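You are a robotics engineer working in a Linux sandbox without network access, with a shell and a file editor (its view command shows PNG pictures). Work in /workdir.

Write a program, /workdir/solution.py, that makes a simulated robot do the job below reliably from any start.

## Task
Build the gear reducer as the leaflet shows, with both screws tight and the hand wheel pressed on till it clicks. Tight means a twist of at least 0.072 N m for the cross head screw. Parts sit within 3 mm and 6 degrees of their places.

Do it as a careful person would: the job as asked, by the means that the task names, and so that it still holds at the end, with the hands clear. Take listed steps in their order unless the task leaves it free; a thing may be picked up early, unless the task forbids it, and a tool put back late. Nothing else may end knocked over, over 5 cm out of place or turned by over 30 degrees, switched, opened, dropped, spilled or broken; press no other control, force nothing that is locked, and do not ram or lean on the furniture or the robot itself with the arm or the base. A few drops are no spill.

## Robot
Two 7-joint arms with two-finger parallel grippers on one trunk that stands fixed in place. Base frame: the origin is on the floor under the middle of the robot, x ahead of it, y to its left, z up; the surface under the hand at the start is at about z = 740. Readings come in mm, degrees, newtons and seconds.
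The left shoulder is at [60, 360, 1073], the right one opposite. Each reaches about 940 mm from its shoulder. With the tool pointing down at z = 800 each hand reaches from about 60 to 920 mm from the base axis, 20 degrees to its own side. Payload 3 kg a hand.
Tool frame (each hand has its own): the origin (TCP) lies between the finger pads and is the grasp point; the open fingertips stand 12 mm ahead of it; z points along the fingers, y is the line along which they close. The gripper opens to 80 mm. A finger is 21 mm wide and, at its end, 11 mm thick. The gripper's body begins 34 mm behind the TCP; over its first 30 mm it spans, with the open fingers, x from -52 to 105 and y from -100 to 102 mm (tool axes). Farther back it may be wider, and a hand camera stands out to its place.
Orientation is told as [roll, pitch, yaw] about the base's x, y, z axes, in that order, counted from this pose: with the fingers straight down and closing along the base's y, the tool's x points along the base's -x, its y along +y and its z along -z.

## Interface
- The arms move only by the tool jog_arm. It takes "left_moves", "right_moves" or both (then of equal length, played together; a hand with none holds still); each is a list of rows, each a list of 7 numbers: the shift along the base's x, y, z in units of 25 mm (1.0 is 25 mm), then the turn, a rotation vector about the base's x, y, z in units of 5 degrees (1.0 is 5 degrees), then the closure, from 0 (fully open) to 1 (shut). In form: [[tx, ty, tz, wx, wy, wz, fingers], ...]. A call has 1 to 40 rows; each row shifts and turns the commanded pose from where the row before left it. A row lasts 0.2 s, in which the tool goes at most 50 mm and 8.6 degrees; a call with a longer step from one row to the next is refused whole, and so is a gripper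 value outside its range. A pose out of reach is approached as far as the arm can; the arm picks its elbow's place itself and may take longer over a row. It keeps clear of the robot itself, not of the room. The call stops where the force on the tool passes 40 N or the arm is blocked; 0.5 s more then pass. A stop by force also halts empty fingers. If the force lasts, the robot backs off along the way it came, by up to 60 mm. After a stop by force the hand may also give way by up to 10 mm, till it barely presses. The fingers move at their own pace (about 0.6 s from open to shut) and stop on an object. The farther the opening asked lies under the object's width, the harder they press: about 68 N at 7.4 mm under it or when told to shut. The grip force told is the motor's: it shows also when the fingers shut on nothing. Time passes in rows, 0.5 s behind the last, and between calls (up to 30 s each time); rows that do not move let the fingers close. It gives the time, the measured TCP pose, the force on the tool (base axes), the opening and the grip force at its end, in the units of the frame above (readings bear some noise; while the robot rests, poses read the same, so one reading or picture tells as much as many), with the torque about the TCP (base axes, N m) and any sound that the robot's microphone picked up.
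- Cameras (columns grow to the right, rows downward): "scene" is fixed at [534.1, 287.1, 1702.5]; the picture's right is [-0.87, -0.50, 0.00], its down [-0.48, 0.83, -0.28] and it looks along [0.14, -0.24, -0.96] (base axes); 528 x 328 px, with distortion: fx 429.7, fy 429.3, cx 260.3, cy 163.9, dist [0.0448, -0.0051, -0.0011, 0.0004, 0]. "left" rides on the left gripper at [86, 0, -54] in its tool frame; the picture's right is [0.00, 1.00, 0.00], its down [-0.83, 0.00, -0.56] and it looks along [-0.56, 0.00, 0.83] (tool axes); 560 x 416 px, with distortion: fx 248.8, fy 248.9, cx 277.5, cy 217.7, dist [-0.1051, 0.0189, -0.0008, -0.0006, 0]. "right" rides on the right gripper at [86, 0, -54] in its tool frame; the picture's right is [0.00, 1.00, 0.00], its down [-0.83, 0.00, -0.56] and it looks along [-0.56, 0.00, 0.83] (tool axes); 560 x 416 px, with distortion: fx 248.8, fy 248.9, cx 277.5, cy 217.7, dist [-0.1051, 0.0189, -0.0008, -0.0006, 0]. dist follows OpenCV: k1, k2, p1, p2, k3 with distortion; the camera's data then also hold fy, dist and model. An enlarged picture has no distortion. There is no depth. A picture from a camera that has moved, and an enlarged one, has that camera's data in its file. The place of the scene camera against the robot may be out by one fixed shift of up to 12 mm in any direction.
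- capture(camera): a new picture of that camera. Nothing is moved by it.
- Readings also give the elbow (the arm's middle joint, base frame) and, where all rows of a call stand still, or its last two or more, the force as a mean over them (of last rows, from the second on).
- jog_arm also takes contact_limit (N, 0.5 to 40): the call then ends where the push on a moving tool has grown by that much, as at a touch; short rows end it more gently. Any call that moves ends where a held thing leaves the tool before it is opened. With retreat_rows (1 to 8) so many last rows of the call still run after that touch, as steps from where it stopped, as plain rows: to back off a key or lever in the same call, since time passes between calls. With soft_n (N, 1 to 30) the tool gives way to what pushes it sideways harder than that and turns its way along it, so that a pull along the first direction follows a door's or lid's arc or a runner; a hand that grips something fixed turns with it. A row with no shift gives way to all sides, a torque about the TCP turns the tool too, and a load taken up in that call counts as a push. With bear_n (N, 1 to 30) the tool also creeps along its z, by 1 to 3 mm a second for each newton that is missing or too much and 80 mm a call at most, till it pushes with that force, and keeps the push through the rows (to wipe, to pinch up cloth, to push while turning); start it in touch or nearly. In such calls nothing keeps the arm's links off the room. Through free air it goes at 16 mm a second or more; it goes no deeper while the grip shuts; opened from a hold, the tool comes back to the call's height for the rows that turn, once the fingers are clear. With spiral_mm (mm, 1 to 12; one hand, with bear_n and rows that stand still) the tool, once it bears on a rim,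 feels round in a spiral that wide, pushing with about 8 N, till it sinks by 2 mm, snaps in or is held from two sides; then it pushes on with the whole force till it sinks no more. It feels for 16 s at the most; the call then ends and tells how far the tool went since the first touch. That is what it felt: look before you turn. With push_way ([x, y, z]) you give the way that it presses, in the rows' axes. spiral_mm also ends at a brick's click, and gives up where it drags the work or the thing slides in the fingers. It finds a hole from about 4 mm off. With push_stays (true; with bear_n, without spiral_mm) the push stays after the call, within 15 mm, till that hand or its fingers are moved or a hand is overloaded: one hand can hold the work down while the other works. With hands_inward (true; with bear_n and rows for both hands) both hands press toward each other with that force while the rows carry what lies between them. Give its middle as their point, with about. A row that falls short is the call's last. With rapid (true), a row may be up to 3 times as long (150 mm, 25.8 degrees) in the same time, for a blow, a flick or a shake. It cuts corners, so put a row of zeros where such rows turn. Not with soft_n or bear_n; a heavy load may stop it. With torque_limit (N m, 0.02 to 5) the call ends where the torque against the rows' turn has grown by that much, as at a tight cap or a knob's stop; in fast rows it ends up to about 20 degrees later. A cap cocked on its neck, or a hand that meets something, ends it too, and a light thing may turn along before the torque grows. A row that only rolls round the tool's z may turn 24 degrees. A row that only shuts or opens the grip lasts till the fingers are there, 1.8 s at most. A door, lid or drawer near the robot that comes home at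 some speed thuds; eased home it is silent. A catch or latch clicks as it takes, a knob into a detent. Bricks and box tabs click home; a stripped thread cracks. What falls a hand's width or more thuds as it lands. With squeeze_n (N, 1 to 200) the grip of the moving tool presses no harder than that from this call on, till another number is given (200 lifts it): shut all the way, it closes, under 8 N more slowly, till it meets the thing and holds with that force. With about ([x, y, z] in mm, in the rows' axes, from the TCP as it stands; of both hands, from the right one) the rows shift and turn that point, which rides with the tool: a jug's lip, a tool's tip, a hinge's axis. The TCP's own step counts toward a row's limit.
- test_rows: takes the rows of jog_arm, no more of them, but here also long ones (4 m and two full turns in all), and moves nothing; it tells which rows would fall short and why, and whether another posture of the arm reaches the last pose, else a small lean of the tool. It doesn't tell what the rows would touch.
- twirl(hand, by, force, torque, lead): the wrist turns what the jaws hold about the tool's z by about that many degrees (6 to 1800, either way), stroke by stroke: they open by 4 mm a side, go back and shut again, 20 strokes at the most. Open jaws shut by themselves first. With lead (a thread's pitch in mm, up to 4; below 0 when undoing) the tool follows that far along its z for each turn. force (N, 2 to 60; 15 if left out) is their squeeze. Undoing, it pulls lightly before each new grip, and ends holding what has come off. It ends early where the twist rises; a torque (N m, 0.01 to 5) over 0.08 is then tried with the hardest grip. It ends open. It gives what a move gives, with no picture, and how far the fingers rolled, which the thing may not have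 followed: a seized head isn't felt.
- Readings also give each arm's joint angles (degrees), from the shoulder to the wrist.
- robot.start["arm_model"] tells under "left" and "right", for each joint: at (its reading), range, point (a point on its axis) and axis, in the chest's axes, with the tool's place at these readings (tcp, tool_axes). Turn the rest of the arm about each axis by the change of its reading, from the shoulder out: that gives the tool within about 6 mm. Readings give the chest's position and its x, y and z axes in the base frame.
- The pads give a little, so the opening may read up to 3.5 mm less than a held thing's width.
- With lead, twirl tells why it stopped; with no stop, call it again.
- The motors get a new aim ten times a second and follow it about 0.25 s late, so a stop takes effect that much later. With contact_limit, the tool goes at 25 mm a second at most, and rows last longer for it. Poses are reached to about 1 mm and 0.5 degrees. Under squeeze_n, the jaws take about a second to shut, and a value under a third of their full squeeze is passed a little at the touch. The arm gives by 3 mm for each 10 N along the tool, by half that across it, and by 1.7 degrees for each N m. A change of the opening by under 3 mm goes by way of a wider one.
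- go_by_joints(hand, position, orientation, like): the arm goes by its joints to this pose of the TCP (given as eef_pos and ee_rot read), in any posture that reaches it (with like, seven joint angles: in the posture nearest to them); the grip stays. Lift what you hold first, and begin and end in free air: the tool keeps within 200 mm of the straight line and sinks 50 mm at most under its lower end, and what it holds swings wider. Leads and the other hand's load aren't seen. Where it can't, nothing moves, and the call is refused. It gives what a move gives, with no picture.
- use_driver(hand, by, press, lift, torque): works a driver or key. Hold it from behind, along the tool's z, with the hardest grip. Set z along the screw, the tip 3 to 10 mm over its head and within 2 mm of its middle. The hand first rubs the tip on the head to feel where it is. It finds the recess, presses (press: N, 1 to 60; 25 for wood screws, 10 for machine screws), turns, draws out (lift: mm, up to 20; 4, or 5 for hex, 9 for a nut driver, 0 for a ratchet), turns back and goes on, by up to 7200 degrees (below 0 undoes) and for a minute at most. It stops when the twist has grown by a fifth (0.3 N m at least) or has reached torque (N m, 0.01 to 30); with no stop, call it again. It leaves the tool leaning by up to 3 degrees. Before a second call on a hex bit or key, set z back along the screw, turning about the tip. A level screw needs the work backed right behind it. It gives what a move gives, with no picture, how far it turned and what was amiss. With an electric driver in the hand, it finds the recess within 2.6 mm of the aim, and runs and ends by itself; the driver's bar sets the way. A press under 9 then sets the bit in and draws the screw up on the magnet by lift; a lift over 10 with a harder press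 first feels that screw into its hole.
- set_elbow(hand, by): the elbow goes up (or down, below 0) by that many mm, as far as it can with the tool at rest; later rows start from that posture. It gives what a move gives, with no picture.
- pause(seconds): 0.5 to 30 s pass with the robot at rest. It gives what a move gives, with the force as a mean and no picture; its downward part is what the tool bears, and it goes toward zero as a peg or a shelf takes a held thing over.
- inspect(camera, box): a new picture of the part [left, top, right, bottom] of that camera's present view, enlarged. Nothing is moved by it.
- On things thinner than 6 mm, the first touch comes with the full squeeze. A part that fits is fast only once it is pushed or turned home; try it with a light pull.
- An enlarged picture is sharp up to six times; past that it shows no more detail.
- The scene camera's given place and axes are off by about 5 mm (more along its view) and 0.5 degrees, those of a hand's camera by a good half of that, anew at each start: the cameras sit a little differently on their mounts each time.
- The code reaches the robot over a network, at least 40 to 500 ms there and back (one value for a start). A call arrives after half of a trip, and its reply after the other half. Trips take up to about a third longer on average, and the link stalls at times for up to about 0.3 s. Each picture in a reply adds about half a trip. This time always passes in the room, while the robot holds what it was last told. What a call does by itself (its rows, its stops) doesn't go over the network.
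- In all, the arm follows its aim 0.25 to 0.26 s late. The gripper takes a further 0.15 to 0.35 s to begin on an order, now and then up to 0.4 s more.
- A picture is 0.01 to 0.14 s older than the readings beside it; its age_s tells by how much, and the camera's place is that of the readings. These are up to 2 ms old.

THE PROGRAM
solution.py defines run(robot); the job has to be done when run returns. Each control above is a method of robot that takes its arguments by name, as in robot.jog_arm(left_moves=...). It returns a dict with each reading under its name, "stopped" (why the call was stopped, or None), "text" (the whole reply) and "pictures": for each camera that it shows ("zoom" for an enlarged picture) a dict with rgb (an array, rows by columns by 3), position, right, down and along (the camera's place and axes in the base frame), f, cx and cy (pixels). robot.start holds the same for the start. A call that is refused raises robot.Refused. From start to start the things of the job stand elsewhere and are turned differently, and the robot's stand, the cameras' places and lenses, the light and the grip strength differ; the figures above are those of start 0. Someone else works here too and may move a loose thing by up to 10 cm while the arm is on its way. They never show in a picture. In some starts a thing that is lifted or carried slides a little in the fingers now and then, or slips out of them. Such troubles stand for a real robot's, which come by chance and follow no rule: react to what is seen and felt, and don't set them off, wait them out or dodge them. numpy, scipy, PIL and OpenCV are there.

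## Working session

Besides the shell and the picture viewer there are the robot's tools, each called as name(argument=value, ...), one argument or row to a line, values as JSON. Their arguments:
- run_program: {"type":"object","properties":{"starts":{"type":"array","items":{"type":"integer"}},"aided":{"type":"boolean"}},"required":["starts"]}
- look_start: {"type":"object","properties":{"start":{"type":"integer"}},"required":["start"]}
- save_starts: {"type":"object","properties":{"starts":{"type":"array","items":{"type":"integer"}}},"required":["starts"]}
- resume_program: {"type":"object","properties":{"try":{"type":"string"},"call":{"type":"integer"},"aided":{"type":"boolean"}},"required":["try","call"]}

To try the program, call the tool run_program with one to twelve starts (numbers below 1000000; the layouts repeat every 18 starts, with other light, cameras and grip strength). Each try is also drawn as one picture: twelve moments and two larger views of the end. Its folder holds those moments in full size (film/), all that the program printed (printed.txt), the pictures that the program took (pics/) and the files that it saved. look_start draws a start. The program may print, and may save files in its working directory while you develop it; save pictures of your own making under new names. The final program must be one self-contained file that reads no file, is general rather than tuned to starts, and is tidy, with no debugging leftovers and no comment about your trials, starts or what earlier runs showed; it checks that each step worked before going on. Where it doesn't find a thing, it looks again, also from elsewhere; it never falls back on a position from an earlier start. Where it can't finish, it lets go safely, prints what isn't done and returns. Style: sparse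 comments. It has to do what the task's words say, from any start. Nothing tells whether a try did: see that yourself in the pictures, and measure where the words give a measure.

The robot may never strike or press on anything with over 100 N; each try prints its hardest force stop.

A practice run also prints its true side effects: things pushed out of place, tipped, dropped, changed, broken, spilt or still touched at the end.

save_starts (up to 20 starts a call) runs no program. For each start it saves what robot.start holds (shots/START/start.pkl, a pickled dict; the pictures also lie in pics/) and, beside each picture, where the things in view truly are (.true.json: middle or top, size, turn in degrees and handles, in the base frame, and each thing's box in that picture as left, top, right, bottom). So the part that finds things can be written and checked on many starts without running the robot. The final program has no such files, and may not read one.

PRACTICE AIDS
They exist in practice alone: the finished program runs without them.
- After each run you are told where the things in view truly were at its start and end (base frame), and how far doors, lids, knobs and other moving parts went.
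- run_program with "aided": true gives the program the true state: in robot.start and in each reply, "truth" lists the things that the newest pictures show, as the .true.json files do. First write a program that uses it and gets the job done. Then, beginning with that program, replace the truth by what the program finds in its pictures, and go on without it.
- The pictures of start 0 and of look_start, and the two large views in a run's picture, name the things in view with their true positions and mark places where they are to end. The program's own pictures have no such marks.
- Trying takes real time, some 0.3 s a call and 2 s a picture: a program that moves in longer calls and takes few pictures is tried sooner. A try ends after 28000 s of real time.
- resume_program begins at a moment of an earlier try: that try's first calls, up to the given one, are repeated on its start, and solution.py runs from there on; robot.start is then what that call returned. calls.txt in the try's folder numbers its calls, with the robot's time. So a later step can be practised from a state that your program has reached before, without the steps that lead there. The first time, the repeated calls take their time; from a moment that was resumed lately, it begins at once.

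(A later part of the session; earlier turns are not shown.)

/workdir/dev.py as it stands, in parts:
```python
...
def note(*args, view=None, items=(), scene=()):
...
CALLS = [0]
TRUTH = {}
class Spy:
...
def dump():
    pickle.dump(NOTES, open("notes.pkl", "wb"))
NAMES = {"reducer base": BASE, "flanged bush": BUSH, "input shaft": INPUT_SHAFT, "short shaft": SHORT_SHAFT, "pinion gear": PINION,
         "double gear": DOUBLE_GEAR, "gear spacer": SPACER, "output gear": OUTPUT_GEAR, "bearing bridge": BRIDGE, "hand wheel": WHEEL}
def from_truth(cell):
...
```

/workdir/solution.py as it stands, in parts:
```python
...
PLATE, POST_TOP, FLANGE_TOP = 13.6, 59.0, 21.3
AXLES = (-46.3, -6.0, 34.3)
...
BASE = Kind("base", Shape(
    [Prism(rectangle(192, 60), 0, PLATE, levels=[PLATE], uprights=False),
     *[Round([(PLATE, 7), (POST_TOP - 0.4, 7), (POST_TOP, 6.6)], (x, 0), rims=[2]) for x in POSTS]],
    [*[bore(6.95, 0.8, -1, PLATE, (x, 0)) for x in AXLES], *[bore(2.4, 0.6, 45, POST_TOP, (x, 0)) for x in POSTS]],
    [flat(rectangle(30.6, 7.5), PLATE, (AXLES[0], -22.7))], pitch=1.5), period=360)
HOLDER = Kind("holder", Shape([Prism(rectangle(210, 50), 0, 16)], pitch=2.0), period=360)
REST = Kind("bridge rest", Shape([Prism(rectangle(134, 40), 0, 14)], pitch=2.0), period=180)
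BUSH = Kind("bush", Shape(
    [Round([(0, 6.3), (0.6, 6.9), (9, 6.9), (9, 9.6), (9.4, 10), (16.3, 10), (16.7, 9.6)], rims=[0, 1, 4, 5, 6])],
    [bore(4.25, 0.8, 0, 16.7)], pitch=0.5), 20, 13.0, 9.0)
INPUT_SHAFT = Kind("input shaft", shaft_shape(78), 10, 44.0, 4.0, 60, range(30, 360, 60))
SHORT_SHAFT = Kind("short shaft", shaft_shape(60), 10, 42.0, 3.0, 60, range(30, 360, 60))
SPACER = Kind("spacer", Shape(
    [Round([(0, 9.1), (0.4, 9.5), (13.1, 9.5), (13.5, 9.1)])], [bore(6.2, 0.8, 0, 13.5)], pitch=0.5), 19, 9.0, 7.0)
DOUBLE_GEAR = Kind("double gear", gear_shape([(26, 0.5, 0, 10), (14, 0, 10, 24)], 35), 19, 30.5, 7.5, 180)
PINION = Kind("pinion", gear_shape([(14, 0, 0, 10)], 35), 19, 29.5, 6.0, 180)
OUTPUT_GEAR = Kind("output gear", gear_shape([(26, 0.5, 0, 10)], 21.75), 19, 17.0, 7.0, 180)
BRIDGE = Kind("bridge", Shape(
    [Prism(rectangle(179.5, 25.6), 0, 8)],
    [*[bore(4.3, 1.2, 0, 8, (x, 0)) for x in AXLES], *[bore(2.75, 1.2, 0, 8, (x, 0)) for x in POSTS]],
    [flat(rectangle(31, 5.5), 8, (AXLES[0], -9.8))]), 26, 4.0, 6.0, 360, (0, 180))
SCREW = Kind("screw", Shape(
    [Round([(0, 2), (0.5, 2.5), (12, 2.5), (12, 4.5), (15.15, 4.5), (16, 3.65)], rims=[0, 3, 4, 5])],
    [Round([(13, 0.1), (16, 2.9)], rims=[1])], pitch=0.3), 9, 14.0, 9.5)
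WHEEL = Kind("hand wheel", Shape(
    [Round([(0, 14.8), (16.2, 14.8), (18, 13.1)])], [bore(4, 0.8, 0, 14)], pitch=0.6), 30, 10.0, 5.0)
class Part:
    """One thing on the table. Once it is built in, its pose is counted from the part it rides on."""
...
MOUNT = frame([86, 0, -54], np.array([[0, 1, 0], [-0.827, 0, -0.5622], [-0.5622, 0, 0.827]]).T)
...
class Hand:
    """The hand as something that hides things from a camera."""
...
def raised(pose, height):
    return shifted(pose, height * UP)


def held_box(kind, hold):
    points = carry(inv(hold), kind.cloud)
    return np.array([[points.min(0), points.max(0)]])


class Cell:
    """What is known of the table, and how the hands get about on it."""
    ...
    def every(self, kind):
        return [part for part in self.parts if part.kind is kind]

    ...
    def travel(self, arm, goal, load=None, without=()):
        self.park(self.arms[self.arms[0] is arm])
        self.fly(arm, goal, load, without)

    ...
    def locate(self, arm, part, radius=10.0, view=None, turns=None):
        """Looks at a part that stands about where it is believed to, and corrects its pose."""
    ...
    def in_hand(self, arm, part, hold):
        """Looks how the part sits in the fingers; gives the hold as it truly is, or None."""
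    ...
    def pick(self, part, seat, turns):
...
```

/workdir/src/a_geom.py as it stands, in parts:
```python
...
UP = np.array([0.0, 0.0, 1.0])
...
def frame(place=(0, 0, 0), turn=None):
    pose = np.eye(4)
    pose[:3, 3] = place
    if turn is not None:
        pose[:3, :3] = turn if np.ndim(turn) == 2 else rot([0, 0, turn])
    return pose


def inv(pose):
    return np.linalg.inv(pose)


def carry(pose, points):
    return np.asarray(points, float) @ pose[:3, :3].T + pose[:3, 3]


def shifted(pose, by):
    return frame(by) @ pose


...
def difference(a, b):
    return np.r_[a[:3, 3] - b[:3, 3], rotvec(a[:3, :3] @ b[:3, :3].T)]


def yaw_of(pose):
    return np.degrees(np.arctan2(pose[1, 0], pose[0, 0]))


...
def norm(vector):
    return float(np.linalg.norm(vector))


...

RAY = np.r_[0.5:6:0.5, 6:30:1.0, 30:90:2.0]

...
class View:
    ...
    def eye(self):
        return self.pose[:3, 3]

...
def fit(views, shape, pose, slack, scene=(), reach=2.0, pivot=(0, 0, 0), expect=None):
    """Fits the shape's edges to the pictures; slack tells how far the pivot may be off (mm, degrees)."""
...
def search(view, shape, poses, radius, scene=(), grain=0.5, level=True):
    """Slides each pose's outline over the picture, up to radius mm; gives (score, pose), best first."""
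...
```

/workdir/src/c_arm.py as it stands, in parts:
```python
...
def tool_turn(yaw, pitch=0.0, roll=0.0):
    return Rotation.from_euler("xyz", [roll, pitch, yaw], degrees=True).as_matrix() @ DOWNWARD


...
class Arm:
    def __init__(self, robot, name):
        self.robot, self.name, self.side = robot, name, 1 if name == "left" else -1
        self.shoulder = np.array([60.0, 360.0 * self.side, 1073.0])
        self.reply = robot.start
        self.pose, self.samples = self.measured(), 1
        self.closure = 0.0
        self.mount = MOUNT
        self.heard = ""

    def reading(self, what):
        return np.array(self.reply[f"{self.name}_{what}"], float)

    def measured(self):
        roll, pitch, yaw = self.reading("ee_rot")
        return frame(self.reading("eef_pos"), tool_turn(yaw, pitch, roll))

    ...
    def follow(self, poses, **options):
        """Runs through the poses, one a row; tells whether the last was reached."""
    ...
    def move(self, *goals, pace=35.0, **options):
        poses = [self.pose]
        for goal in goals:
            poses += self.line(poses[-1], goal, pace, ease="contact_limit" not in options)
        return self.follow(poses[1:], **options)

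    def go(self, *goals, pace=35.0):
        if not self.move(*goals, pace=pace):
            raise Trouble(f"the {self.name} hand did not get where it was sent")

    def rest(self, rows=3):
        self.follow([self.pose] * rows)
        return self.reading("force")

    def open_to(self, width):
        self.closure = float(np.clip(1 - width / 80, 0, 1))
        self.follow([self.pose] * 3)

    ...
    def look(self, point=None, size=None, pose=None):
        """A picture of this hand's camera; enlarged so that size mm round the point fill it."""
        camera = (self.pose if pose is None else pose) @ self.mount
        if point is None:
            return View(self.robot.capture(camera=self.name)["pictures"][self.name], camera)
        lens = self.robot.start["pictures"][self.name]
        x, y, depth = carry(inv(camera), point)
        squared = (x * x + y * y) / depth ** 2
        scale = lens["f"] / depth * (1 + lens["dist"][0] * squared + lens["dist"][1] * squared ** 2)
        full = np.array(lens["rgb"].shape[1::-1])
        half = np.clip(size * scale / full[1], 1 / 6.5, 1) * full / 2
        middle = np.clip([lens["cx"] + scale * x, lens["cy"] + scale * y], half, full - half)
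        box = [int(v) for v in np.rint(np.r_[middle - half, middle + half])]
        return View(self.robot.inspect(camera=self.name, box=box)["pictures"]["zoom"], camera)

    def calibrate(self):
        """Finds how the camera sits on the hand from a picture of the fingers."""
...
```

```bash
cd /workdir; cat runs/008_start1/printed.txt | cut -c1-260 | head -130; ls runs/008_start1; cat dv.py sheet.py
```

```text
[2s #2]  calib True [ 4.28 -1.16 -6.47 -0.    0.06  0.21]
[5s #4]  calib True [ 2.91  2.14 -0.58  0.19  0.21 -0.02]
[14s #7] n000 locate base 0.61 0.85 [ 0.37 -1.04  0.63 -0.07 -0.29 -0.48]
[22s #9] n001 locate bush 0.64 0.95 [ 0.23 -0.56  0.26 -0.09  0.26 -0.03]
[22s #9]  pick bush left 310 (np.float64(18.966323704680235), array([-2.69,  7.82,  0.  ])) 91.91
[35s #13]  gripped 18.50 39.7 [ 0.  -0.4 -0.2]
[41s #16] n002 in hand bush 0.51 0.96 [0.6  0.05 0.8  0.55 0.25 0.68] [0.1  0.01 0.08 0.39 0.12 2.78]
[41s #17] n003 base 0.61 0.77 [-0.58 -0.12 -0.75 -0.16 -0.03 -0.32] [0.04 0.03 0.05 0.04 0.08 0.04]
   <jog_arm #19> stopped in row 4 (left hand): the force on the tool changed by as much as was asked; the commanded pose now lies on the row's line, as far along as the tool got
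[48s #20]  lower False off [ 1.19 -0.22  9.42 -0.11  0.07  0.04] force [0.4 0.6 0.3] [ 0.    0.01 -0.01]
[52s #23] n004 locate bush 0.55 0.39 [ 1.19  2.19  0.45 -0.08 -0.15 -0.08]
[52s #23]  seat [0. 0. 0. 0. 0. 0.]
[57s #25] n005 locate bush 0.63 0.89 [ 0.14 -0.62  1.44 -0.05  0.14 -0.07]
[57s #25]  pick bush left 330 (np.float64(-1.0665771108307787), array([-0.05,  0.14,  0.  ])) 86.48
[68s #29]  gripped 18.60 39.6 [0.2 0.3 0.2]
[73s #32] n006 in hand bush 0.49 0.92 [-0.11  0.05  1.21  0.19  0.45 -0.01] [0.1  0.01 0.08 0.12 0.1  3.  ]
[73s #33] n007 base 0.63 0.79 [0.6  0.28 0.27 0.03 0.28 0.13] [0.12 0.06 0.12 0.06 0.14 0.05]
[81s #36]  lower True off [-0.68  1.08  0.56  0.14 -0.09 -0.22] force [ 0.2 -1.1  2.5] [0.01 0.03 0.02]
[85s #39] n008 locate bush 0.66 0.86 [ 0.17  0.51  0.69  0.1   0.19 -0.13]
[85s #39]  seat [-0.46  0.27  0.7  -0.16  0.13 -0.13]
[92s #41] n009 locate bush 0.63 0.94 [ 0.02 -1.01  0.1  -0.02  0.18 -0.17]
[92s #41]  pick bush left 310 (np.float64(-4.167480422229605), array([-0.02,  0.18,  0.  ])) 138.56
[103s #45]  gripped 18.30 38.6 [ 0.3 -0.1 -0.1]
[110s #48] n010 in hand bush 0.54 0.93 [-0.17  0.05 -0.05  0.06  0.18  0.  ] [0.1  0.01 0.08 0.11 0.1  3.  ]
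[110s #49] n011 base 0.67 0.86 [ 0.24 -0.59 -0.7   0.33 -0.01  0.28] [0.21 0.13 0.23 0.1  0.2  0.08]
   <jog_arm #51> stopped in row 3 (left hand): the force on the tool changed by as much as was asked; the commanded pose now lies on the row's line, as far along as the tool got
[118s #52]  lower False off [-0.51  0.88  9.36 -0.06 -0.13 -0.21] force [-0.9  0.  -0.3] [-0.02  0.    0.01]
[122s #55] n012 locate bush 0.33 0.26 [ 2.9   3.97 -0.1  -0.05 -0.04  0.02]
[122s #55]  seat [0. 0. 0. 0. 0. 0.]
[127s #57] n013 locate short shaft 0.46 0.87 [-0.42 -0.19 -0.04 -0.   -0.01 -0.55]
[127s #57]  pick short shaft left 340 (np.float64(-38.546537264885735), array([-0.  , -0.01,  0.  ])) 17.12
[137s #61]  gripped 8.90 42.2 [0.4 1.3 0.6]
[144s #64] n014 in hand short shaft 0.31 0.67 [-0.94  0.05 -0.26 -0.27  0.19 -1.37] [0.25 0.02 0.16 0.05 0.2  0.54]
[144s #65] n015 base 0.77 0.97 [-0.77  0.44 -0.29 -0.31  0.03 -0.13] [0.09 0.29 0.15 0.15 0.25 0.05]
   <jog_arm #67> stopped in row 7 (left hand): the force on the tool changed by as much as was asked; the commanded pose now lies on the row's line, as far along as the tool got
[152s #68]  lower False off [ 0.39  0.09  2.18  0.28 -0.24  0.09] force [-0.4  0.8 -0.1] [ 0.   -0.01  0.  ]
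[156s #71] n016 locate short shaft 0.44 0.70 [ 0.17 -0.09  0.77  0.01  0.47 55.94]
[156s #71]  seat [ 0.13  0.15  0.77 -0.27  0.08 55.94]
[161s #73] n017 locate short shaft 0.43 0.86 [-0.31  1.34  0.31  0.14  0.08 -0.19]
[161s #73]  pick short shaft left 350 (np.float64(-38.19346213545377), array([-4.81, -6.21,  0.  ])) 20.04
[171s #77]  gripped 9.10 44.6 [ 0.2 -0.1  0.1]
[177s #80] n018 in hand short shaft 0.29 0.68 [-1.    0.02 -0.54  0.26  0.04 -1.21] [0.25 0.02 0.15 0.08 0.25 0.42]
[177s #81] n019 base 0.63 0.82 [ 1.55  0.87  1.22  0.12 -0.21  0.04] [0.04 0.07 0.07 0.04 0.06 0.03]
[185s #84]  lower True off [-1.08 -0.01  0.93 -0.17  0.12  0.1 ] force [ 0.1  0.2 -0.1] [-0.01 -0.02 -0.01]
[189s #87] n020 locate short shaft 0.47 0.78 [ 0.15 -0.87  0.57  0.03 -0.18 58.83]
[189s #87]  seat [ 0.88 -0.03  0.57  0.31  0.21 58.83]
[196s #89] n021 locate input shaft 0.57 0.76 [ 1.68 -1.34 -0.37  0.15  0.16  0.98]
[196s #89]  pick input shaft left 0 (np.float64(-37.01862567470464), array([ 0.15,  0.16, -0.  ])) 30.21
[206s #93]  gripped 8.80 41.8 [0.6 0.  0.8]
[213s #96] n022 in hand input shaft 0.47 0.75 [-1.15 -0.01  0.57 -0.67  0.43 -0.13] [0.29 0.02 0.21 0.05 0.26 0.72]
[213s #97] n023 base 0.65 0.80 [ 0.8  -0.05  0.17 -0.15  0.06 -0.1 ] [0.04 0.05 0.13 0.06 0.06 0.03]
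   <jog_arm #99> stopped in row 4 (left hand): the force on the tool changed by as much as was asked; the commanded pose now lies on the row's line, as far along as the tool got
[220s #100]  lower False off [-1.23 -1.33  8.89  0.17  0.29  0.01] force [-0.1  0.  -1. ] [ 0.02  0.01 -0.02]
[224s #103] n024 locate input shaft 0.57 0.88 [-0.69 -1.69 -0.89 -0.11 -0.24  2.33]
[224s #103]  seat [ 1.52 -1.01 -0.9   0.22 -0.15  2.33]
calls.txt
film
film.png
n000.jpg
n001.jpg
n002.jpg
n003.jpg
n004.jpg
n005.jpg
n006.jpg
n007.jpg
n008.jpg
n009.jpg
n010.jpg
n011.jpg
n012.jpg
n013.jpg
n014.jpg
n015.jpg
n016.jpg
n017.jpg
n018.jpg
n019.jpg
n020.jpg
n021.jpg
n022.jpg
n023.jpg
n024.jpg
notes.pkl
pics
printed.txt
solution.py
# offline helpers
import numpy as np, cv2, pickle, glob
from scipy.spatial.transform import Rotation as Rot
np.set_printoptions(precision=2,suppress=True,linewidth=180)
def last(k=-1): return sorted(glob.glob('/workdir/runs/*'))[k]
def load(n): return pickle.load(open(glob.glob(f'/workdir/runs/{n:03d}_*/log.pkl')[0],'rb'))
def backp(pic,u,v,z):
    d=pic['right']*(u-pic['cx'])/pic['f']+pic['down']*(v-pic['cy'])/pic['f']+pic['along']
    return pic['position']+d*(z-pic['position'][2])/d[2]
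def ortho(pic,c,yaw,z,w,h,s):
    X,Y=np.meshgrid(np.arange(-w/2,w/2,1/s),-np.arange(-h/2,h/2,1/s))
    a=np.radians(yaw)
    P=np.stack([c[0]+X*np.cos(a)-Y*np.sin(a),c[1]+X*np.sin(a)+Y*np.cos(a),0*X+z],-1)-pic['position']
    u=P@pic['right']/(P@pic['along'])*pic['f']+pic['cx'];v=P@pic['down']/(P@pic['along'])*pic['f']+pic['cy']
    return cv2.remap(pic['rgb'],u.astype('f4'),v.astype('f4'),cv2.INTER_CUBIC)
def save(f,im): cv2.imwrite('/workdir/pics/'+f,np.ascontiguousarray(im[:,:,::-1]))
def grid(ims,n):
    h=max(i.shape[0] for i in ims); w=max(i.shape[1] for i in ims)
    g=np.zeros(((len(ims)+n-1)//n*h,n*w,3),np.uint8)
    for k,i in enumerate(ims):
        r,c=divmod(k,n); g[r*h:r*h+i.shape[0],c*w:c*w+i.shape[1]]=i
    return g
def overlay(view,items,scene=(),k=2,col=(255,0,0)):
    import sys
    from a_geom import outline, carry
    im=cv2.resize(view.rgb,None,fx=k,fy=k,interpolation=cv2.INTER_CUBIC)
    for shape,pose in items:
        p,_=outline(view,shape,pose,scene)
        for u,v in (view.project(carry(pose,p))+0.5)*k-0.5:
            cv2.circle(im,(int(round(u*16)),int(round(v*16))),12,col,-1,cv2.LINE_AA,4)
    return im
import sys; sys.path.insert(0,'/workdir/src')
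def dimfit(views,make,dims,poses,slack,scene=(),iters=4,win=0.5,shared=None):
    """fit free dims (dict) and one pose per view"""
    from a_geom import fit,across,nearest_edges,carry,nudged,unhidden,inv
    from scipy.optimize import least_squares
    keys=list(dims); x0=np.array([dims[k] for k in keys],float)+np.random.rand(len(keys))*1e-2
    for it in range(iters):
        d=dict(zip(keys,x0)); sh=make(**d); obs=[]
        for v,T in zip(views,poses):
            eye=carry(inv(T),v.eye); P,W=sh.edges(eye); w=carry(T,P)
            keep=v.shows(v.project(w)); keep[keep]=unhidden(w[keep],v.eye,[(sh,T),*scene])
            px,n=across(v,T,P[keep],W[keep]); off,st=nearest_edges(v,px,n,max(2,win*v.scale(T[:3,3])))
            cols=[]
            for i in range(len(keys)):
                e=dict(d); e[keys[i]]+=1e-5; P2,_=make(**e).edges(eye)
                if len(P2)!=len(P): e[keys[i]]-=2e-5; P2,_=make(**e).edges(eye); P2=2*P-P2
                cols.append(((v.project(carry(T,P2[keep]))-px)*n).sum(1)/1e-5)
            Jp=np.stack([((v.project(carry(nudged(T,s),P[keep]))-px)*n).sum(1) for s in np.eye(6)*.01],1)/.01
            obs.append((np.array(cols).T,Jp,off,np.clip(st/0.1,0,1)))
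        nk=len(keys); N=nk+6*len(views); rows=[]
        for i,(Jd,Jp,off,w) in enumerate(obs):
            J=np.zeros((len(off),N)); J[:,:nk]=Jd; J[:,nk+6*i:nk+6*i+6]=Jp; rows.append(J)
        J=np.vstack(rows); off=np.concatenate([o[2] for o in obs]); w0=np.concatenate([o[3] for o in obs])
        pr=np.diag(np.r_[np.ones(nk),np.tile(1/np.square(slack),len(views))]); s=np.zeros(N)
        for _ in range(5):
            w=w0/(1+((off-J@s)/0.7)**2); H=J.T@(J*w[:,None])+pr; s=np.linalg.solve(H,J.T@(w*off))
        x0=x0+s[:nk]; poses=[nudged(T,s[nk+6*i:nk+6*i+6]) for i,T in enumerate(poses)]
    sd=np.sqrt(np.diag(np.linalg.inv(H)))[:nk]
    print({k:(round(float(v),2),round(float(e),2)) for k,v,e in zip(keys,x0,sd)},'med',np.median(np.abs(off-J@s)).round(2))
    return dict(zip(keys,x0)),poses
import sys, cv2, numpy as np
out=sys.argv[1]; ncol=int(sys.argv[2]); sc=float(sys.argv[3]); fs=sys.argv[4:]
ims=[cv2.imread(f) for f in fs]
ims=[cv2.resize(i,None,fx=sc,fy=sc,interpolation=cv2.INTER_CUBIC if sc>1 else cv2.INTER_AREA) for i in ims]
h=max(i.shape[0] for i in ims); w=max(i.shape[1] for i in ims)
nr=(len(ims)+ncol-1)//ncol
g=np.zeros((nr*h,ncol*w,3),np.uint8)
for k,i in enumerate(ims):
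    r,c=divmod(k,ncol); g[r*h:r*h+i.shape[0],c*w:c*w+i.shape[1]]=i
    cv2.putText(g,fs[k].split('/')[-1][:-4],(c*w+3,r*h+12),0,0.4,(0,255,255),1)
cv2.imwrite(out,g)
```

View /workdir/start0/pics/000_scene.png

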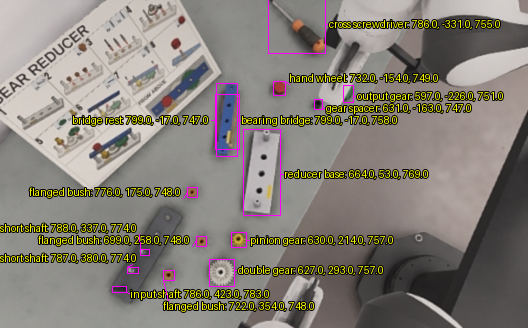

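```bash
cd /workdir; R=runs/008_start1; python3 sheet.py pics/s.png 3 0.9 $R/n002.jpg $R/n003.jpg $R/n004.jpg $R/n011.jpg $R/n012.jpg $R/n014.jpg $R/n015.jpg $R/n022.jpg $R/n023.jpg; cat $R/calls.txt | cut -c1-200 | sed -n 14,24p
```

```text
14 36.6 s jog_arm
15 40.9 s jog_arm
16 41.5 s inspect
17 42.6 s inspect
18 45.1 s jog_arm
19 46.9 s jog_arm
20 48.4 s jog_arm
21 50.2 s jog_arm
22 52.2 s jog_arm
23 52.6 s inspect
24 57.1 s jog_arm
```

View /workdir/pics/s.png

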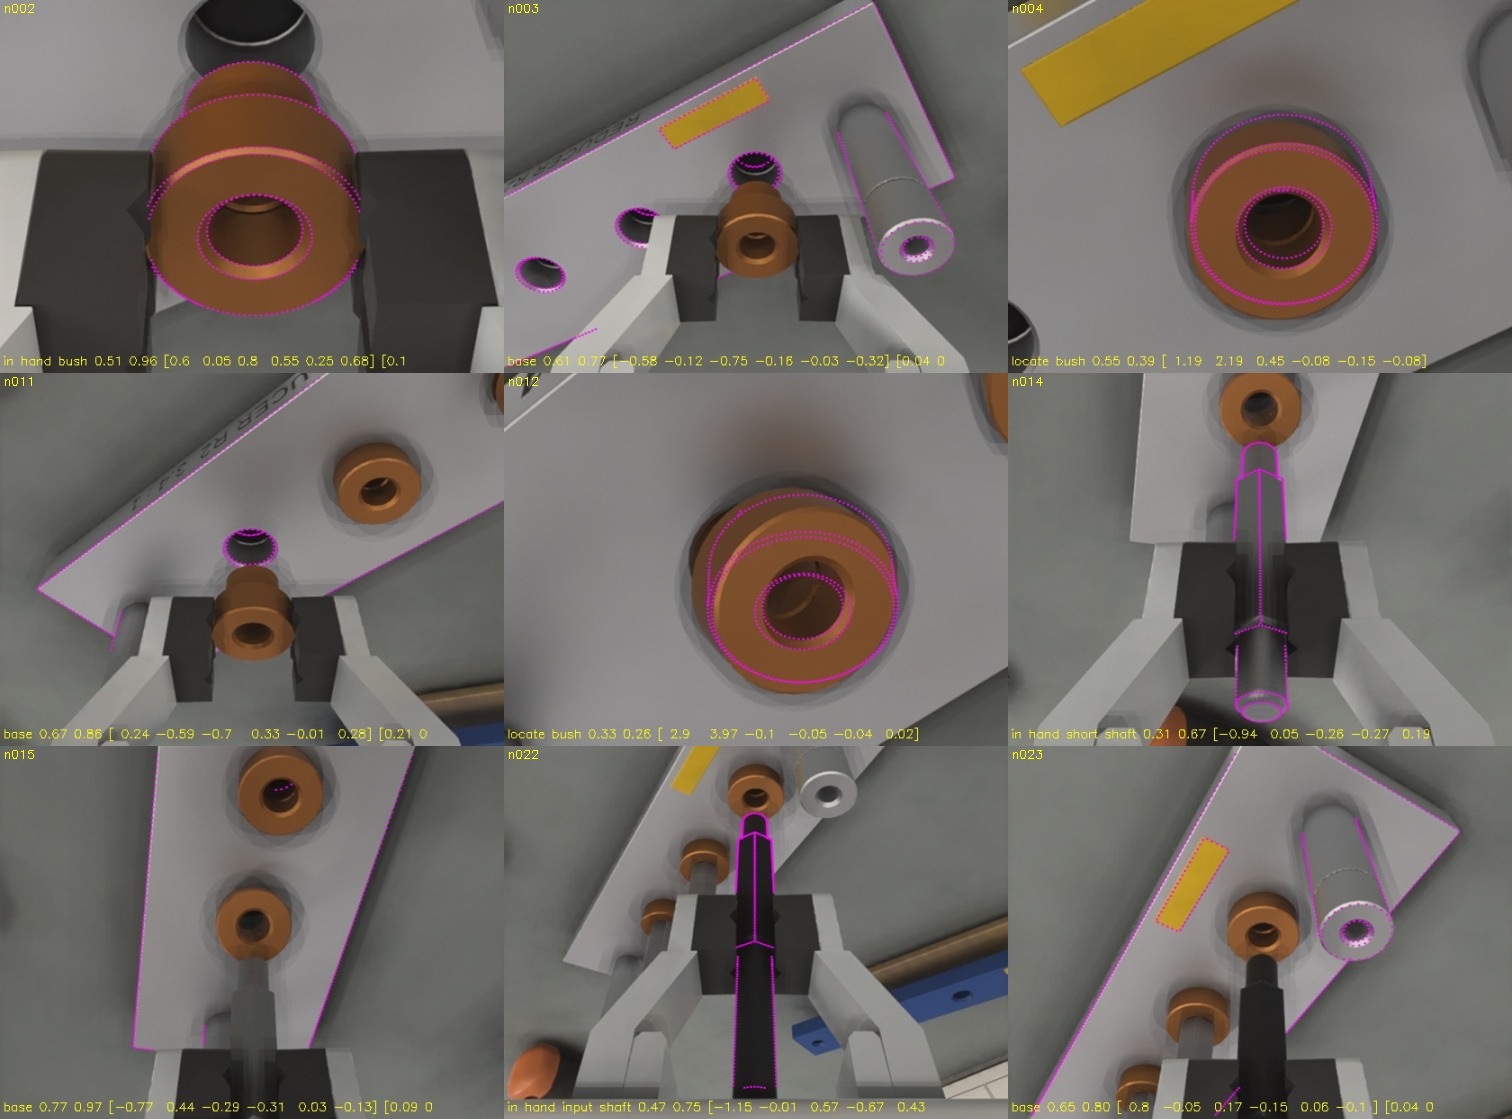

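```bash
cd /workdir; python3 - <<'E'
import re
s=open('src/a_geom.py').read()
s=s.replace('''RAY = np.r_''','''class Group:
    """Shapes that keep their places among each other, given as (shape, pose) pairs."""

    def __init__(self, members):
        self.members = members

    def contains(self, points):
        return np.any([shape.contains(carry(inv(pose), points)) for shape, pose in self.members], 0)

    def edges(self, eye):
        lines = [(pose, *shape.edges(carry(inv(pose), eye))) for shape, pose in self.members]
        return (np.concatenate([carry(pose, points) for pose, points, _ in lines]),
                np.concatenate([ways @ pose[:3, :3].T for pose, _, ways in lines]))


RAY = np.r_''')
open('src/a_geom.py','w').write(s)
s=open('src/c_arm.py').read()
s=s.replace('''        self.reply = robot.start
''','''        self.reply = robot.start
        self.lens = robot.start["pictures"][name]
''').replace('''        lens = self.robot.start["pictures"][self.name]
''','''        lens = self.lens
''')
open('src/c_arm.py','w').write(s)
s=open('dev.py').read()
s+='''
KINDS = {k.name: k for k in (BASE, HOLDER, REST, BUSH, INPUT_SHAFT, SHORT_SHAFT, SPACER, DOUBLE_GEAR, PINION, OUTPUT_GEAR, BRIDGE, SCREW, WHEEL)}
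def checkpoint(cell, label):
    st = dict(call=CALLS[0], table=cell.table,
              parts=[(p.kind.name, p.local, p.host is not None) for p in cell.parts],
              arms=[(a.pose, a.samples, a.closure, a.mount, {**a.lens, "rgb": a.lens["rgb"].shape}) for a in cell.arms])
    pickle.dump(st, open(f"cp_{label}.pkl", "wb")); print("== checkpoint", label, "call", CALLS[0])
def restore(robot, cls=None):
    import base64
    st = pickle.loads(base64.b64decode(STATE)); spy = Spy(robot); CALLS[0] = st["call"]
    spy.start = dict(robot.start); spy.start["pictures"] = {n: {**a[4], "rgb": np.zeros(a[4]["rgb"], "u1")} for n, a in zip(("left", "right"), st["arms"])}
    cell = (cls or Cell)(spy); cell.table = st["table"]
    cell.parts = [Part(KINDS[n], l) for n, l, h in st["parts"]]
    cell.base = cell.every(BASE)[0]
    for p, (n, l, h) in zip(cell.parts, st["parts"]):
        p.host = cell.base if h else None
    for arm, a in zip(cell.arms, st["arms"]):
        arm.pose, arm.samples, arm.closure, arm.mount = a[:4]
    return cell
def show_truth(cell, *names):
    b = [t for t in TRUTH.get("now", []) if t["name"] == "reducer base"]
    for t in TRUTH.get("now", []):
        if t["name"] in names and (not b or norm(np.subtract(t["centre"], b[0]["centre"])[:2]) < 100):
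            print("      truth", t["name"], t["centre"], "foot/top", t["foot_top_z"], "yaw", t["yaw"], "tilt", t["tilt"])
'''
open('dev.py','w').write(s)
E
cat > build.sh <<'E'
#!/bin/bash
cd /workdir; cat src/[a-y]_*.py dev.py > solution.py
if [ -n "$2" ]; then echo "STATE = '$(base64 -w0 $2)'" >> solution.py; else echo "STATE = None" >> solution.py; fi
cat ${1:-exp.py} >> solution.py; python3 -m py_compile solution.py
E
cat > exp.py <<'E'

def assembly(cell):
    return Group([(BASE.shape, np.eye(4)), *[(p.kind.shape, p.local) for p in cell.parts if p.host]])

def sight(cell, arm, target, held=None):
    base = cell.base
    view = arm.look(target, 100)
    shape = assembly(cell)
    scene = [(Hand(arm.opening), arm.pose)] + ([held] if held else [])
    s, pose = search(view, shape, [base.pose], 6, scene)[0]
    f = fit([view], shape, pose, [3, 3, 1, 0.3, 0.3, 1], scene, 1.5)
    note("base", s, f.support, difference(f.pose, base.pose), f.spread, view=view, items=[(shape, f.pose)], scene=scene)
    base.pose = f.pose

def state(arm, goal, label, ok):
    f = arm.rest()
    note(label, ok, "off", difference(arm.measured(), goal), "cmd", difference(arm.pose, goal)[:3], "force", f, arm.reading("torque"))

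def put(cell, part, local, turns, entry, mode, err=(0, 0, 0)):
    base = cell.base
    arm, hold, turn = cell.pick(part, base.pose @ local, turns)
    local = local @ frame(turn=turn)
    part.local = None
    cell.travel(arm, raised(base.pose @ local @ hold, entry + 10), held_box(part.kind, hold))
    hold = cell.in_hand(arm, part, hold)
    sight(cell, arm, (base.pose @ local)[:3, 3] + entry * UP, (part.kind.shape, arm.pose @ inv(hold)))
    goal = base.pose @ local @ hold
    off = shifted(goal, np.array(err, float))
    arm.go(raised(off, entry + 2), pace=8)
    if mode == "plain":
        state(arm, goal, mode, arm.move(raised(off, -1.5), pace=2, contact_limit=12))
    if mode == "spiral":
        state(arm, goal, mode, arm.follow([arm.pose] * 2, bear_n=10, spiral_mm=3, push_way=[0, 0, -1]))
    if mode == "soft":
        state(arm, goal, mode, arm.move(raised(off, -1.5), pace=1.5, contact_limit=12, soft_n=2))
    arm.open_to(part.kind.width + 6)
    arm.go(raised(arm.pose, 45), pace=15)
    part.host, part.local = base, local
    cell.locate(arm, part, 4)
    note("seat", difference(part.local, local), "yaw", yaw_of(base.pose @ local))
    part.local = local
    show_truth(cell, "reducer base", *[n for n, k in NAMES.items() if k is part.kind])

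def run(robot):
    cell = Cell(Spy(robot)); from_truth(cell)
    try:
        for arm in cell.arms:
            arm.open_to(48); note("calib", arm.calibrate(), difference(arm.mount, MOUNT))
        arm = cell.arms[0]
        cell.travel(arm, frame(cell.base.middle + [-40, 0, 120], tool_turn(0)))
        cell.locate(arm, cell.base)
        for x, part, mode, err in zip(AXLES, cell.every(BUSH), ["plain", "spiral", "spiral"], [(0.7, 0, 0), (0, 0, 0), (0, 2.5, 0)]):
            put(cell, part, frame([x, 0, PLATE - 9]), range(0, 360, 10), 9, mode, err)
        checkpoint(cell, "bushes")
        for x, part, mode, err in zip(AXLES[::-1], cell.every(SHORT_SHAFT) + cell.every(INPUT_SHAFT), ["plain", "spiral", "soft"], [(1, 0, 0), (2.8, 0, 0), (0, 1, 0)]):
            put(cell, part, frame([x, 0, FLANGE_TOP - 12]), range(0, 360, 10), 12, mode, err)
        checkpoint(cell, "shafts")
    finally:
        dump()
E
./build.sh
```

```text
(no output)
```

run_program(
  starts=[0],
  aided=true,
)

```text
start 0: the program crashed; ended at 80 s after 38 calls; force stops 0; side effects: none; picture: runs/009_start0/film.png
truly, at the start (base frame, mm): reducer base middle [664.0, 53.0, 769.0], turned -68.0 degrees; flanged bush middle [776.0, 175.0, 748.0], turned -91.0 degrees; input shaft middle [786.0, 423.0, 783.0], turned -89.0 degrees; flanged bush middle [699.0, 258.0, 748.0], turned -72.0 degrees; short shaft middle [787.0, 380.0, 774.0], turned -89.0 degrees; flanged bush middle [722.0, 354.0, 748.0], turned -96.0 degrees; short shaft middle [788.0, 337.0, 774.0], turned -89.0 degrees; pinion gear middle [630.0, 214.0, 757.0], turned -68.0 degrees; double gear middle [627.0, 293.0, 757.0], turned -77.0 degrees; gear spacer middle [631.0, -163.0, 747.0], turned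 -53.0 degrees; output gear middle [597.0, -226.0, 751.0], turned -82.0 degrees; bearing bridge middle [799.0, -17.0, 758.0], turned -67.0 degrees; hand wheel middle [732.0, -154.0, 749.0], turned -80.0 degrees; bridge rest middle [799.0, -17.0, 747.0], turned -67.0 degrees; cross screwdriver middle [786.0, -331.0, 755.0], turned -20.0 degrees
truly, at the end (base frame, mm): reducer base middle [666.0, 60.0, 769.0], turned -65.0 degrees; flanged bush middle [647.0, 103.0, 754.0], turned -96.0 degrees; input shaft middle [786.0, 423.0, 783.0], turned -89.0 degrees; flanged bush middle [664.0, 66.0, 754.0], turned -94.0 degrees; short shaft middle [787.0, 380.0, 774.0], turned -89.0 degrees; flanged bush middle [722.0, 354.0, 748.0], turned -96.0 degrees; short shaft middle [788.0, 337.0, 774.0], turned -89.0 degrees; pinion gear middle [630.0, 214.0, 757.0], turned -68.0 degrees; double gear middle [627.0, 293.0, 757.0], turned -77.0 degrees; gear spacer middle [631.0, -163.0, 747.0], turned -53.0 degrees; output gear middle [597.0, -226.0, 751.0], turned -82.0 degrees; bearing bridge middle [799.0, -17.0, 758.0], turned -67.0 degrees; hand wheel middle [732.0, -154.0, 749.0], turned -80.0 degrees; bridge rest middle [799.0, -17.0, 747.0], turned -67.0 degrees; shaft holder middle [788.0, 338.0, 748.0], turned -89.0 degrees; leaflet middle [1021.0, 62.0, 873.0], turned -104.0 degrees
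0.21  0.09]
[11s #7] n000 locate base 0.62 0.81 [-0.02  0.07  0.14 -0.08 -0.38  0.17]
[16s #9] n001 locate bush 0.64 0.92 [ 0.55  0.39 -0.15 -0.12  0.12  0.07]
[16s #9]  pick bush left 320 (np.float64(9.060341098962121), array([-1.38,  8.02,  0.  ])) 31.73
[26s #13]  gripped 18.60 38.1 [-0.2 -0.5  0.4]
[31s #16] n002 in hand bush 0.55 0.95 [ 0.65  0.05 -1.    0.21  0.19  0.27] [0.1  0.01 0.08 0.4  0.11 2.78]
[31s #17] n003 base 0.60 0.78 [-0.27  0.06  0.85 -0.05 -0.13 -0.11] [0.04 0.03 0.05 0.05 0.07 0.04]
   <jog_arm #19> stopped in row 5 (left hand): the force on the tool changed by as much as was asked; the commanded pose now lies on the row's line, as far along as the tool got
[36s #20]  plain False off [ 0.5  -1.08  8.9  -0.07  0.12 -0.01] cmd [ 0.3  -1.08  8.7 ] force [-0.9 -0.2 -0.6] [0.02 0.   0.04]
[40s #23] n004 locate bush 0.51 0.47 [-2.21 -0.68  0.01  0.07 -0.21  0.36]
[40s #23]  seat [0. 0. 0. 0. 0. 0.] yaw -107.94
      truth reducer base [664.0, 53.0, 769.0] foot/top [740.0, 799.0] yaw -68.0 tilt 0
      truth flanged bush [644.0, 96.0, 759.0] foot/top [747.0, 770.0] yaw -107.0 tilt 17
[44s #25] n005 locate bush 0.64 0.93 [-0.81 -0.21 -0.31 -0.12  0.24  0.1 ]
[44s #25]  pick bush left 330 (np.float64(8.102665465709023), array([-0.12,  0.24,  0.  ])) 150.21
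[53s #29]  gripped 18.80 37.5 [-0.9 -0.3 -0.4]
[58s #32] n006 in hand bush 0.55 0.89 [-0.12  0.08 -1.18  0.   -0.13  0.  ] [0.1  0.02 0.08 0.11 0.1  3.  ]
[58s #33] n007 base 0.46 0.46 [-1.04 -0.38 -0.13  0.02  0.9   0.06] [0.1  0.03 0.09 0.05 0.12 0.04]
   <jog_arm #35> the left tool went since the first touch: [2.6, 7.6, -0.7]
[77s #36]  spiral False off [ 3.44  7.38 -0.2  -0.06 -0.58  2.07] cmd [ 3.44  7.38 -0.2 ] force [4.7 2.  8.6] [ 0.15 -0.07 -0.18]
Traceback (most recent call last):
  File "solution.py", line 922, in run
    put(cell, part, frame([x, 0, PLATE - 9]), range(0, 360, 10), 9, mode, err)
    ~~~^^^^^^^^^^^^^^^^^^^^^^^^^^^^^^^^^^^^^^^^^^^^^^^^^^^^^^^^^^^^^^^^^^^^^^^
  File "solution.py", line 906, in put
    arm.go(raised(arm.pose, 45), pace=15)
    ~~~~~~^^^^^^^^^^^^^^^^^^^^^^^^^^^^^^^
  File "solution.py", line 599, in go
    raise Trouble(f"the {self.name} hand did not get where it was sent")
<run_path>.Trouble: the left hand did not get where it was sent
```

```bash
cd /workdir; python3 - <<'E'
s=open('exp.py').read()
head=s[:s.index('def put(')]
open('exp_head.py','w').write(head)
open('exp.py','w').write(head+'''
def rel(cell, arm, part, hold, local, label):
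    base = cell.base
    view = arm.look((base.pose @ local)[:3, 3] + 9 * UP, 100)
    shape = assembly(cell)
    scene = [(Hand(arm.opening), arm.pose), (part.kind.shape, arm.pose @ inv(hold))]
    f = fit([view], shape, base.pose, [3, 3, 3, 1, 1, 1], scene, 2.0)
    true = base.pose @ inv(f.pose) @ arm.pose
    goal = base.pose @ local
    d = lambda p: difference(p @ inv(hold), goal)
    print(label, "cmd", d(arm.pose)[:3], "true-cmd", d(true) - d(arm.pose), "read-true", (d(arm.measured()) - d(true))[:3], "F", arm.reading("force"), round(f.support, 2))
    return true

def run(robot):
    cell = Cell(Spy(robot)); from_truth(cell)
    try:
        for arm in cell.arms:
            arm.open_to(48); note("calib", arm.calibrate(), difference(arm.mount, MOUNT))
        arm = cell.arms[0]; base = cell.base
        cell.travel(arm, frame(cell.base.middle + [-40, 0, 120], tool_turn(0)))
        cell.locate(arm, cell.base)
        part = cell.every(BUSH)[1]; local = frame([AXLES[0], 0, PLATE - 9]); entry = 9
        arm, hold, turn = cell.pick(part, base.pose @ local, range(0, 360, 10))
        local = local @ frame(turn=turn); part.local = None
        cell.travel(arm, raised(base.pose @ local @ hold, entry + 10), held_box(part.kind, hold))
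        hold = cell.in_hand(arm, part, hold)
        sight(cell, arm, (base.pose @ local)[:3, 3] + entry * UP, (part.kind.shape, arm.pose @ inv(hold)))
        checkpoint(cell, "hover"); pickle.dump((hold, local), open("hold.pkl", "wb"))
        goal = base.pose @ local @ hold
        for k in range(5):
            arm.go(raised(goal, entry + 3), pace=4); rel(cell, arm, part, hold, local, "down")
            arm.go(raised(goal, entry + 10), pace=4); rel(cell, arm, part, hold, local, "up  ")
        for k in range(1, 6):
            arm.follow([raised(goal, entry + 10 - 1.4 * k)]); rel(cell, arm, part, hold, local, "step z")
        for k in [1, 2, 3, 4, 5, 4, 3, 2, 1, 0]:
            arm.follow([shifted(goal, [0.35 * k, 0, entry + 3])]); rel(cell, arm, part, hold, local, "step x")
        for k in range(3):
            arm.rest(); rel(cell, arm, part, hold, local, "rest")
    finally:
        dump()
''')
E
./build.sh
```

```text
(no output)
```

run_program(
  starts=[0],
  aided=true,
)

```text
start 0: the program ran to its end; ended at 78 s after 73 calls; force stops 0; side effects: gb bush1 is still touched; picture: runs/010_start0/film.png
truly, at the start (base frame, mm): reducer base middle [664.0, 53.0, 769.0], turned -68.0 degrees; flanged bush middle [776.0, 175.0, 748.0], turned -91.0 degrees; input shaft middle [786.0, 423.0, 783.0], turned -89.0 degrees; flanged bush middle [699.0, 258.0, 748.0], turned -72.0 degrees; short shaft middle [787.0, 380.0, 774.0], turned -89.0 degrees; flanged bush middle [722.0, 354.0, 748.0], turned -96.0 degrees; short shaft middle [788.0, 337.0, 774.0], turned -89.0 degrees; pinion gear middle [630.0, 214.0, 757.0], turned -68.0 degrees; double gear middle [627.0, 293.0, 757.0], turned -77.0 degrees; gear spacer middle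 [631.0, -163.0, 747.0], turned -53.0 degrees; output gear middle [597.0, -226.0, 751.0], turned -82.0 degrees; bearing bridge middle [799.0, -17.0, 758.0], turned -67.0 degrees; hand wheel middle [732.0, -154.0, 749.0], turned -80.0 degrees; bridge rest middle [799.0, -17.0, 747.0], turned -67.0 degrees; cross screwdriver middle [786.0, -331.0, 755.0], turned -20.0 degrees
truly, at the end (base frame, mm): reducer base middle [664.0, 53.0, 769.0], turned -68.0 degrees; flanged bush middle [776.0, 175.0, 748.0], turned -91.0 degrees; input shaft middle [786.0, 423.0, 783.0], turned -89.0 degrees; flanged bush middle [647.0, 96.0, 765.0], turned -88.0 degrees; short shaft middle [787.0, 380.0, 774.0], turned -89.0 degrees; flanged bush middle [722.0, 354.0, 748.0], turned -96.0 degrees; short shaft middle [788.0, 337.0, 774.0], turned -89.0 degrees; pinion gear middle [630.0, 214.0, 757.0], turned -68.0 degrees; double gear middle [627.0, 293.0, 757.0], turned -77.0 degrees; gear spacer middle [631.0, -163.0, 747.0], turned -53.0 degrees; output gear middle [597.0, -226.0, 751.0], turned -82.0 degrees; bearing bridge middle [799.0, -17.0, 758.0], turned -67.0 degrees; hand wheel middle [732.0, -154.0, 749.0], turned -80.0 degrees; bridge rest middle [799.0, -17.0, 747.0], turned -67.0 degrees; shaft holder middle [788.0, 338.0, 748.0], turned -89.0 degrees; leaflet middle [1021.0, 62.0, 873.0], turned -104.0 degrees
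0.52 -0.41] read-true [-1.11  0.53 -0.07] F [ 0.7  0.5 -0.8] 0.81
up   cmd [-0.02  0.09 18.91] true-cmd [ 0.84  0.6  -0.04  0.1  -0.54 -0.4 ] read-true [-0.96  0.06 -0.61] F [-0.5  0.4 -0.4] 0.76
step z cmd [ 0.   0.  17.6] true-cmd [ 0.79  0.6   0.14  0.11 -0.57 -0.46] read-true [-1.53 -0.24  0.02] F [ 0.   0.5 -0.1] 0.76
step z cmd [ 0.   0.  16.2] true-cmd [ 0.79  0.57  0.59  0.1  -0.56 -0.46] read-true [-0.02  0.89 -0.12] F [-0.8  0.7  0.3] 0.77
step z cmd [ 0.   0.  14.8] true-cmd [ 0.89  0.49  0.59  0.09 -0.57 -0.46] read-true [-0.02 -0.44  0.47] F [ 0.1 -0.4 -0.9] 0.79
step z cmd [ 0.   0.  13.4] true-cmd [ 0.99  0.44  0.6   0.11 -0.58 -0.45] read-true [-1.72  0.32  0.56] F [ 0.5  0.1 -0.1] 0.79
step z cmd [ 0.  0. 12.] true-cmd [ 1.03  0.37  0.51  0.11 -0.58 -0.45] read-true [ 0.24 -0.12  0.15] F [-0.4 -0.4 -0.7] 0.8
step x cmd [ 0.35  0.   12.  ] true-cmd [ 0.63  0.38  0.55  0.11 -0.57 -0.46] read-true [ 0.19 -0.12  0.11] F [ 0.2 -0.4 -0.9] 0.8
step x cmd [ 0.7  0.  12. ] true-cmd [ 0.26  0.38  0.54  0.1  -0.57 -0.46] read-true [ 0.21 -0.13  0.12] F [-0.3  0.6  0.2] 0.82
step x cmd [ 1.05  0.   12.  ] true-cmd [-0.06  0.38  0.55  0.11 -0.56 -0.45] read-true [ 0.18 -0.12  0.11] F [-0.9 -0.3 -0.3] 0.8
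step x cmd [ 1.4  0.  12. ] true-cmd [ 0.03  0.2   0.    0.23 -0.07 -0.12] read-true [-0.38 -1.18 -1.23] F [ 0.5 -1.1 -0.8] 0.79
step x cmd [ 1.75  0.   12.  ] true-cmd [ 0.91  0.79  0.32  0.24 -0.11 -0.09] read-true [-0.58  0.12  0.05] F [-0.3  0.4  0.1] 0.78
step x cmd [ 1.4  0.  12. ] true-cmd [ 0.29  0.34  0.18  0.23 -0.1  -0.1 ] read-true [-0.51 -0.53 -0.51] F [-1.  -0.1 -1. ] 0.8
step x cmd [ 1.05  0.   12.  ] true-cmd [ 0.68  0.17  0.28  0.24 -0.11 -0.1 ] read-true [-0.84 -0.76 -0.51] F [0.2 0.4 1. ] 0.81
step x cmd [ 0.7  0.  12. ] true-cmd [ 1.01  0.17  0.33  0.23 -0.11 -0.11] read-true [-0.83 -0.76 -0.46] F [ 0.3 -0.1 -1.3] 0.79
step x cmd [ 0.35  0.   12.  ] true-cmd [ 0.5  -0.41  0.3   0.21 -0.09 -0.12] read-true [-0.37  0.32 -0.33] F [ 0.1 -0.2 -0.2] 0.8
step x cmd [ 0.  0. 12.] true-cmd [ 0.41  0.59  0.21  0.22 -0.1  -0.11] read-true [-1.23 -0.59 -1.43] F [ 0.4 -0.2 -0.4] 0.8
rest cmd [ 0.  0. 12.] true-cmd [ 0.32  0.53  0.14  0.23 -0.1  -0.11] read-true [-1.24 -0.52 -1.47] F [-0.8 -1.   0.5] 0.8
rest cmd [ 0.  0. 12.] true-cmd [ 0.33  0.52  0.15  0.23 -0.1  -0.11] read-true [-1.25 -0.51 -1.47] F [-0.6  0.9 -0.2] 0.8
rest cmd [ 0.  0. 12.] true-cmd [ 0.32  0.53  0.14  0.23 -0.1  -0.11] read-true [-1.24 -0.52 -1.46] F [ 0.7 -0.4 -0.5] 0.8
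```

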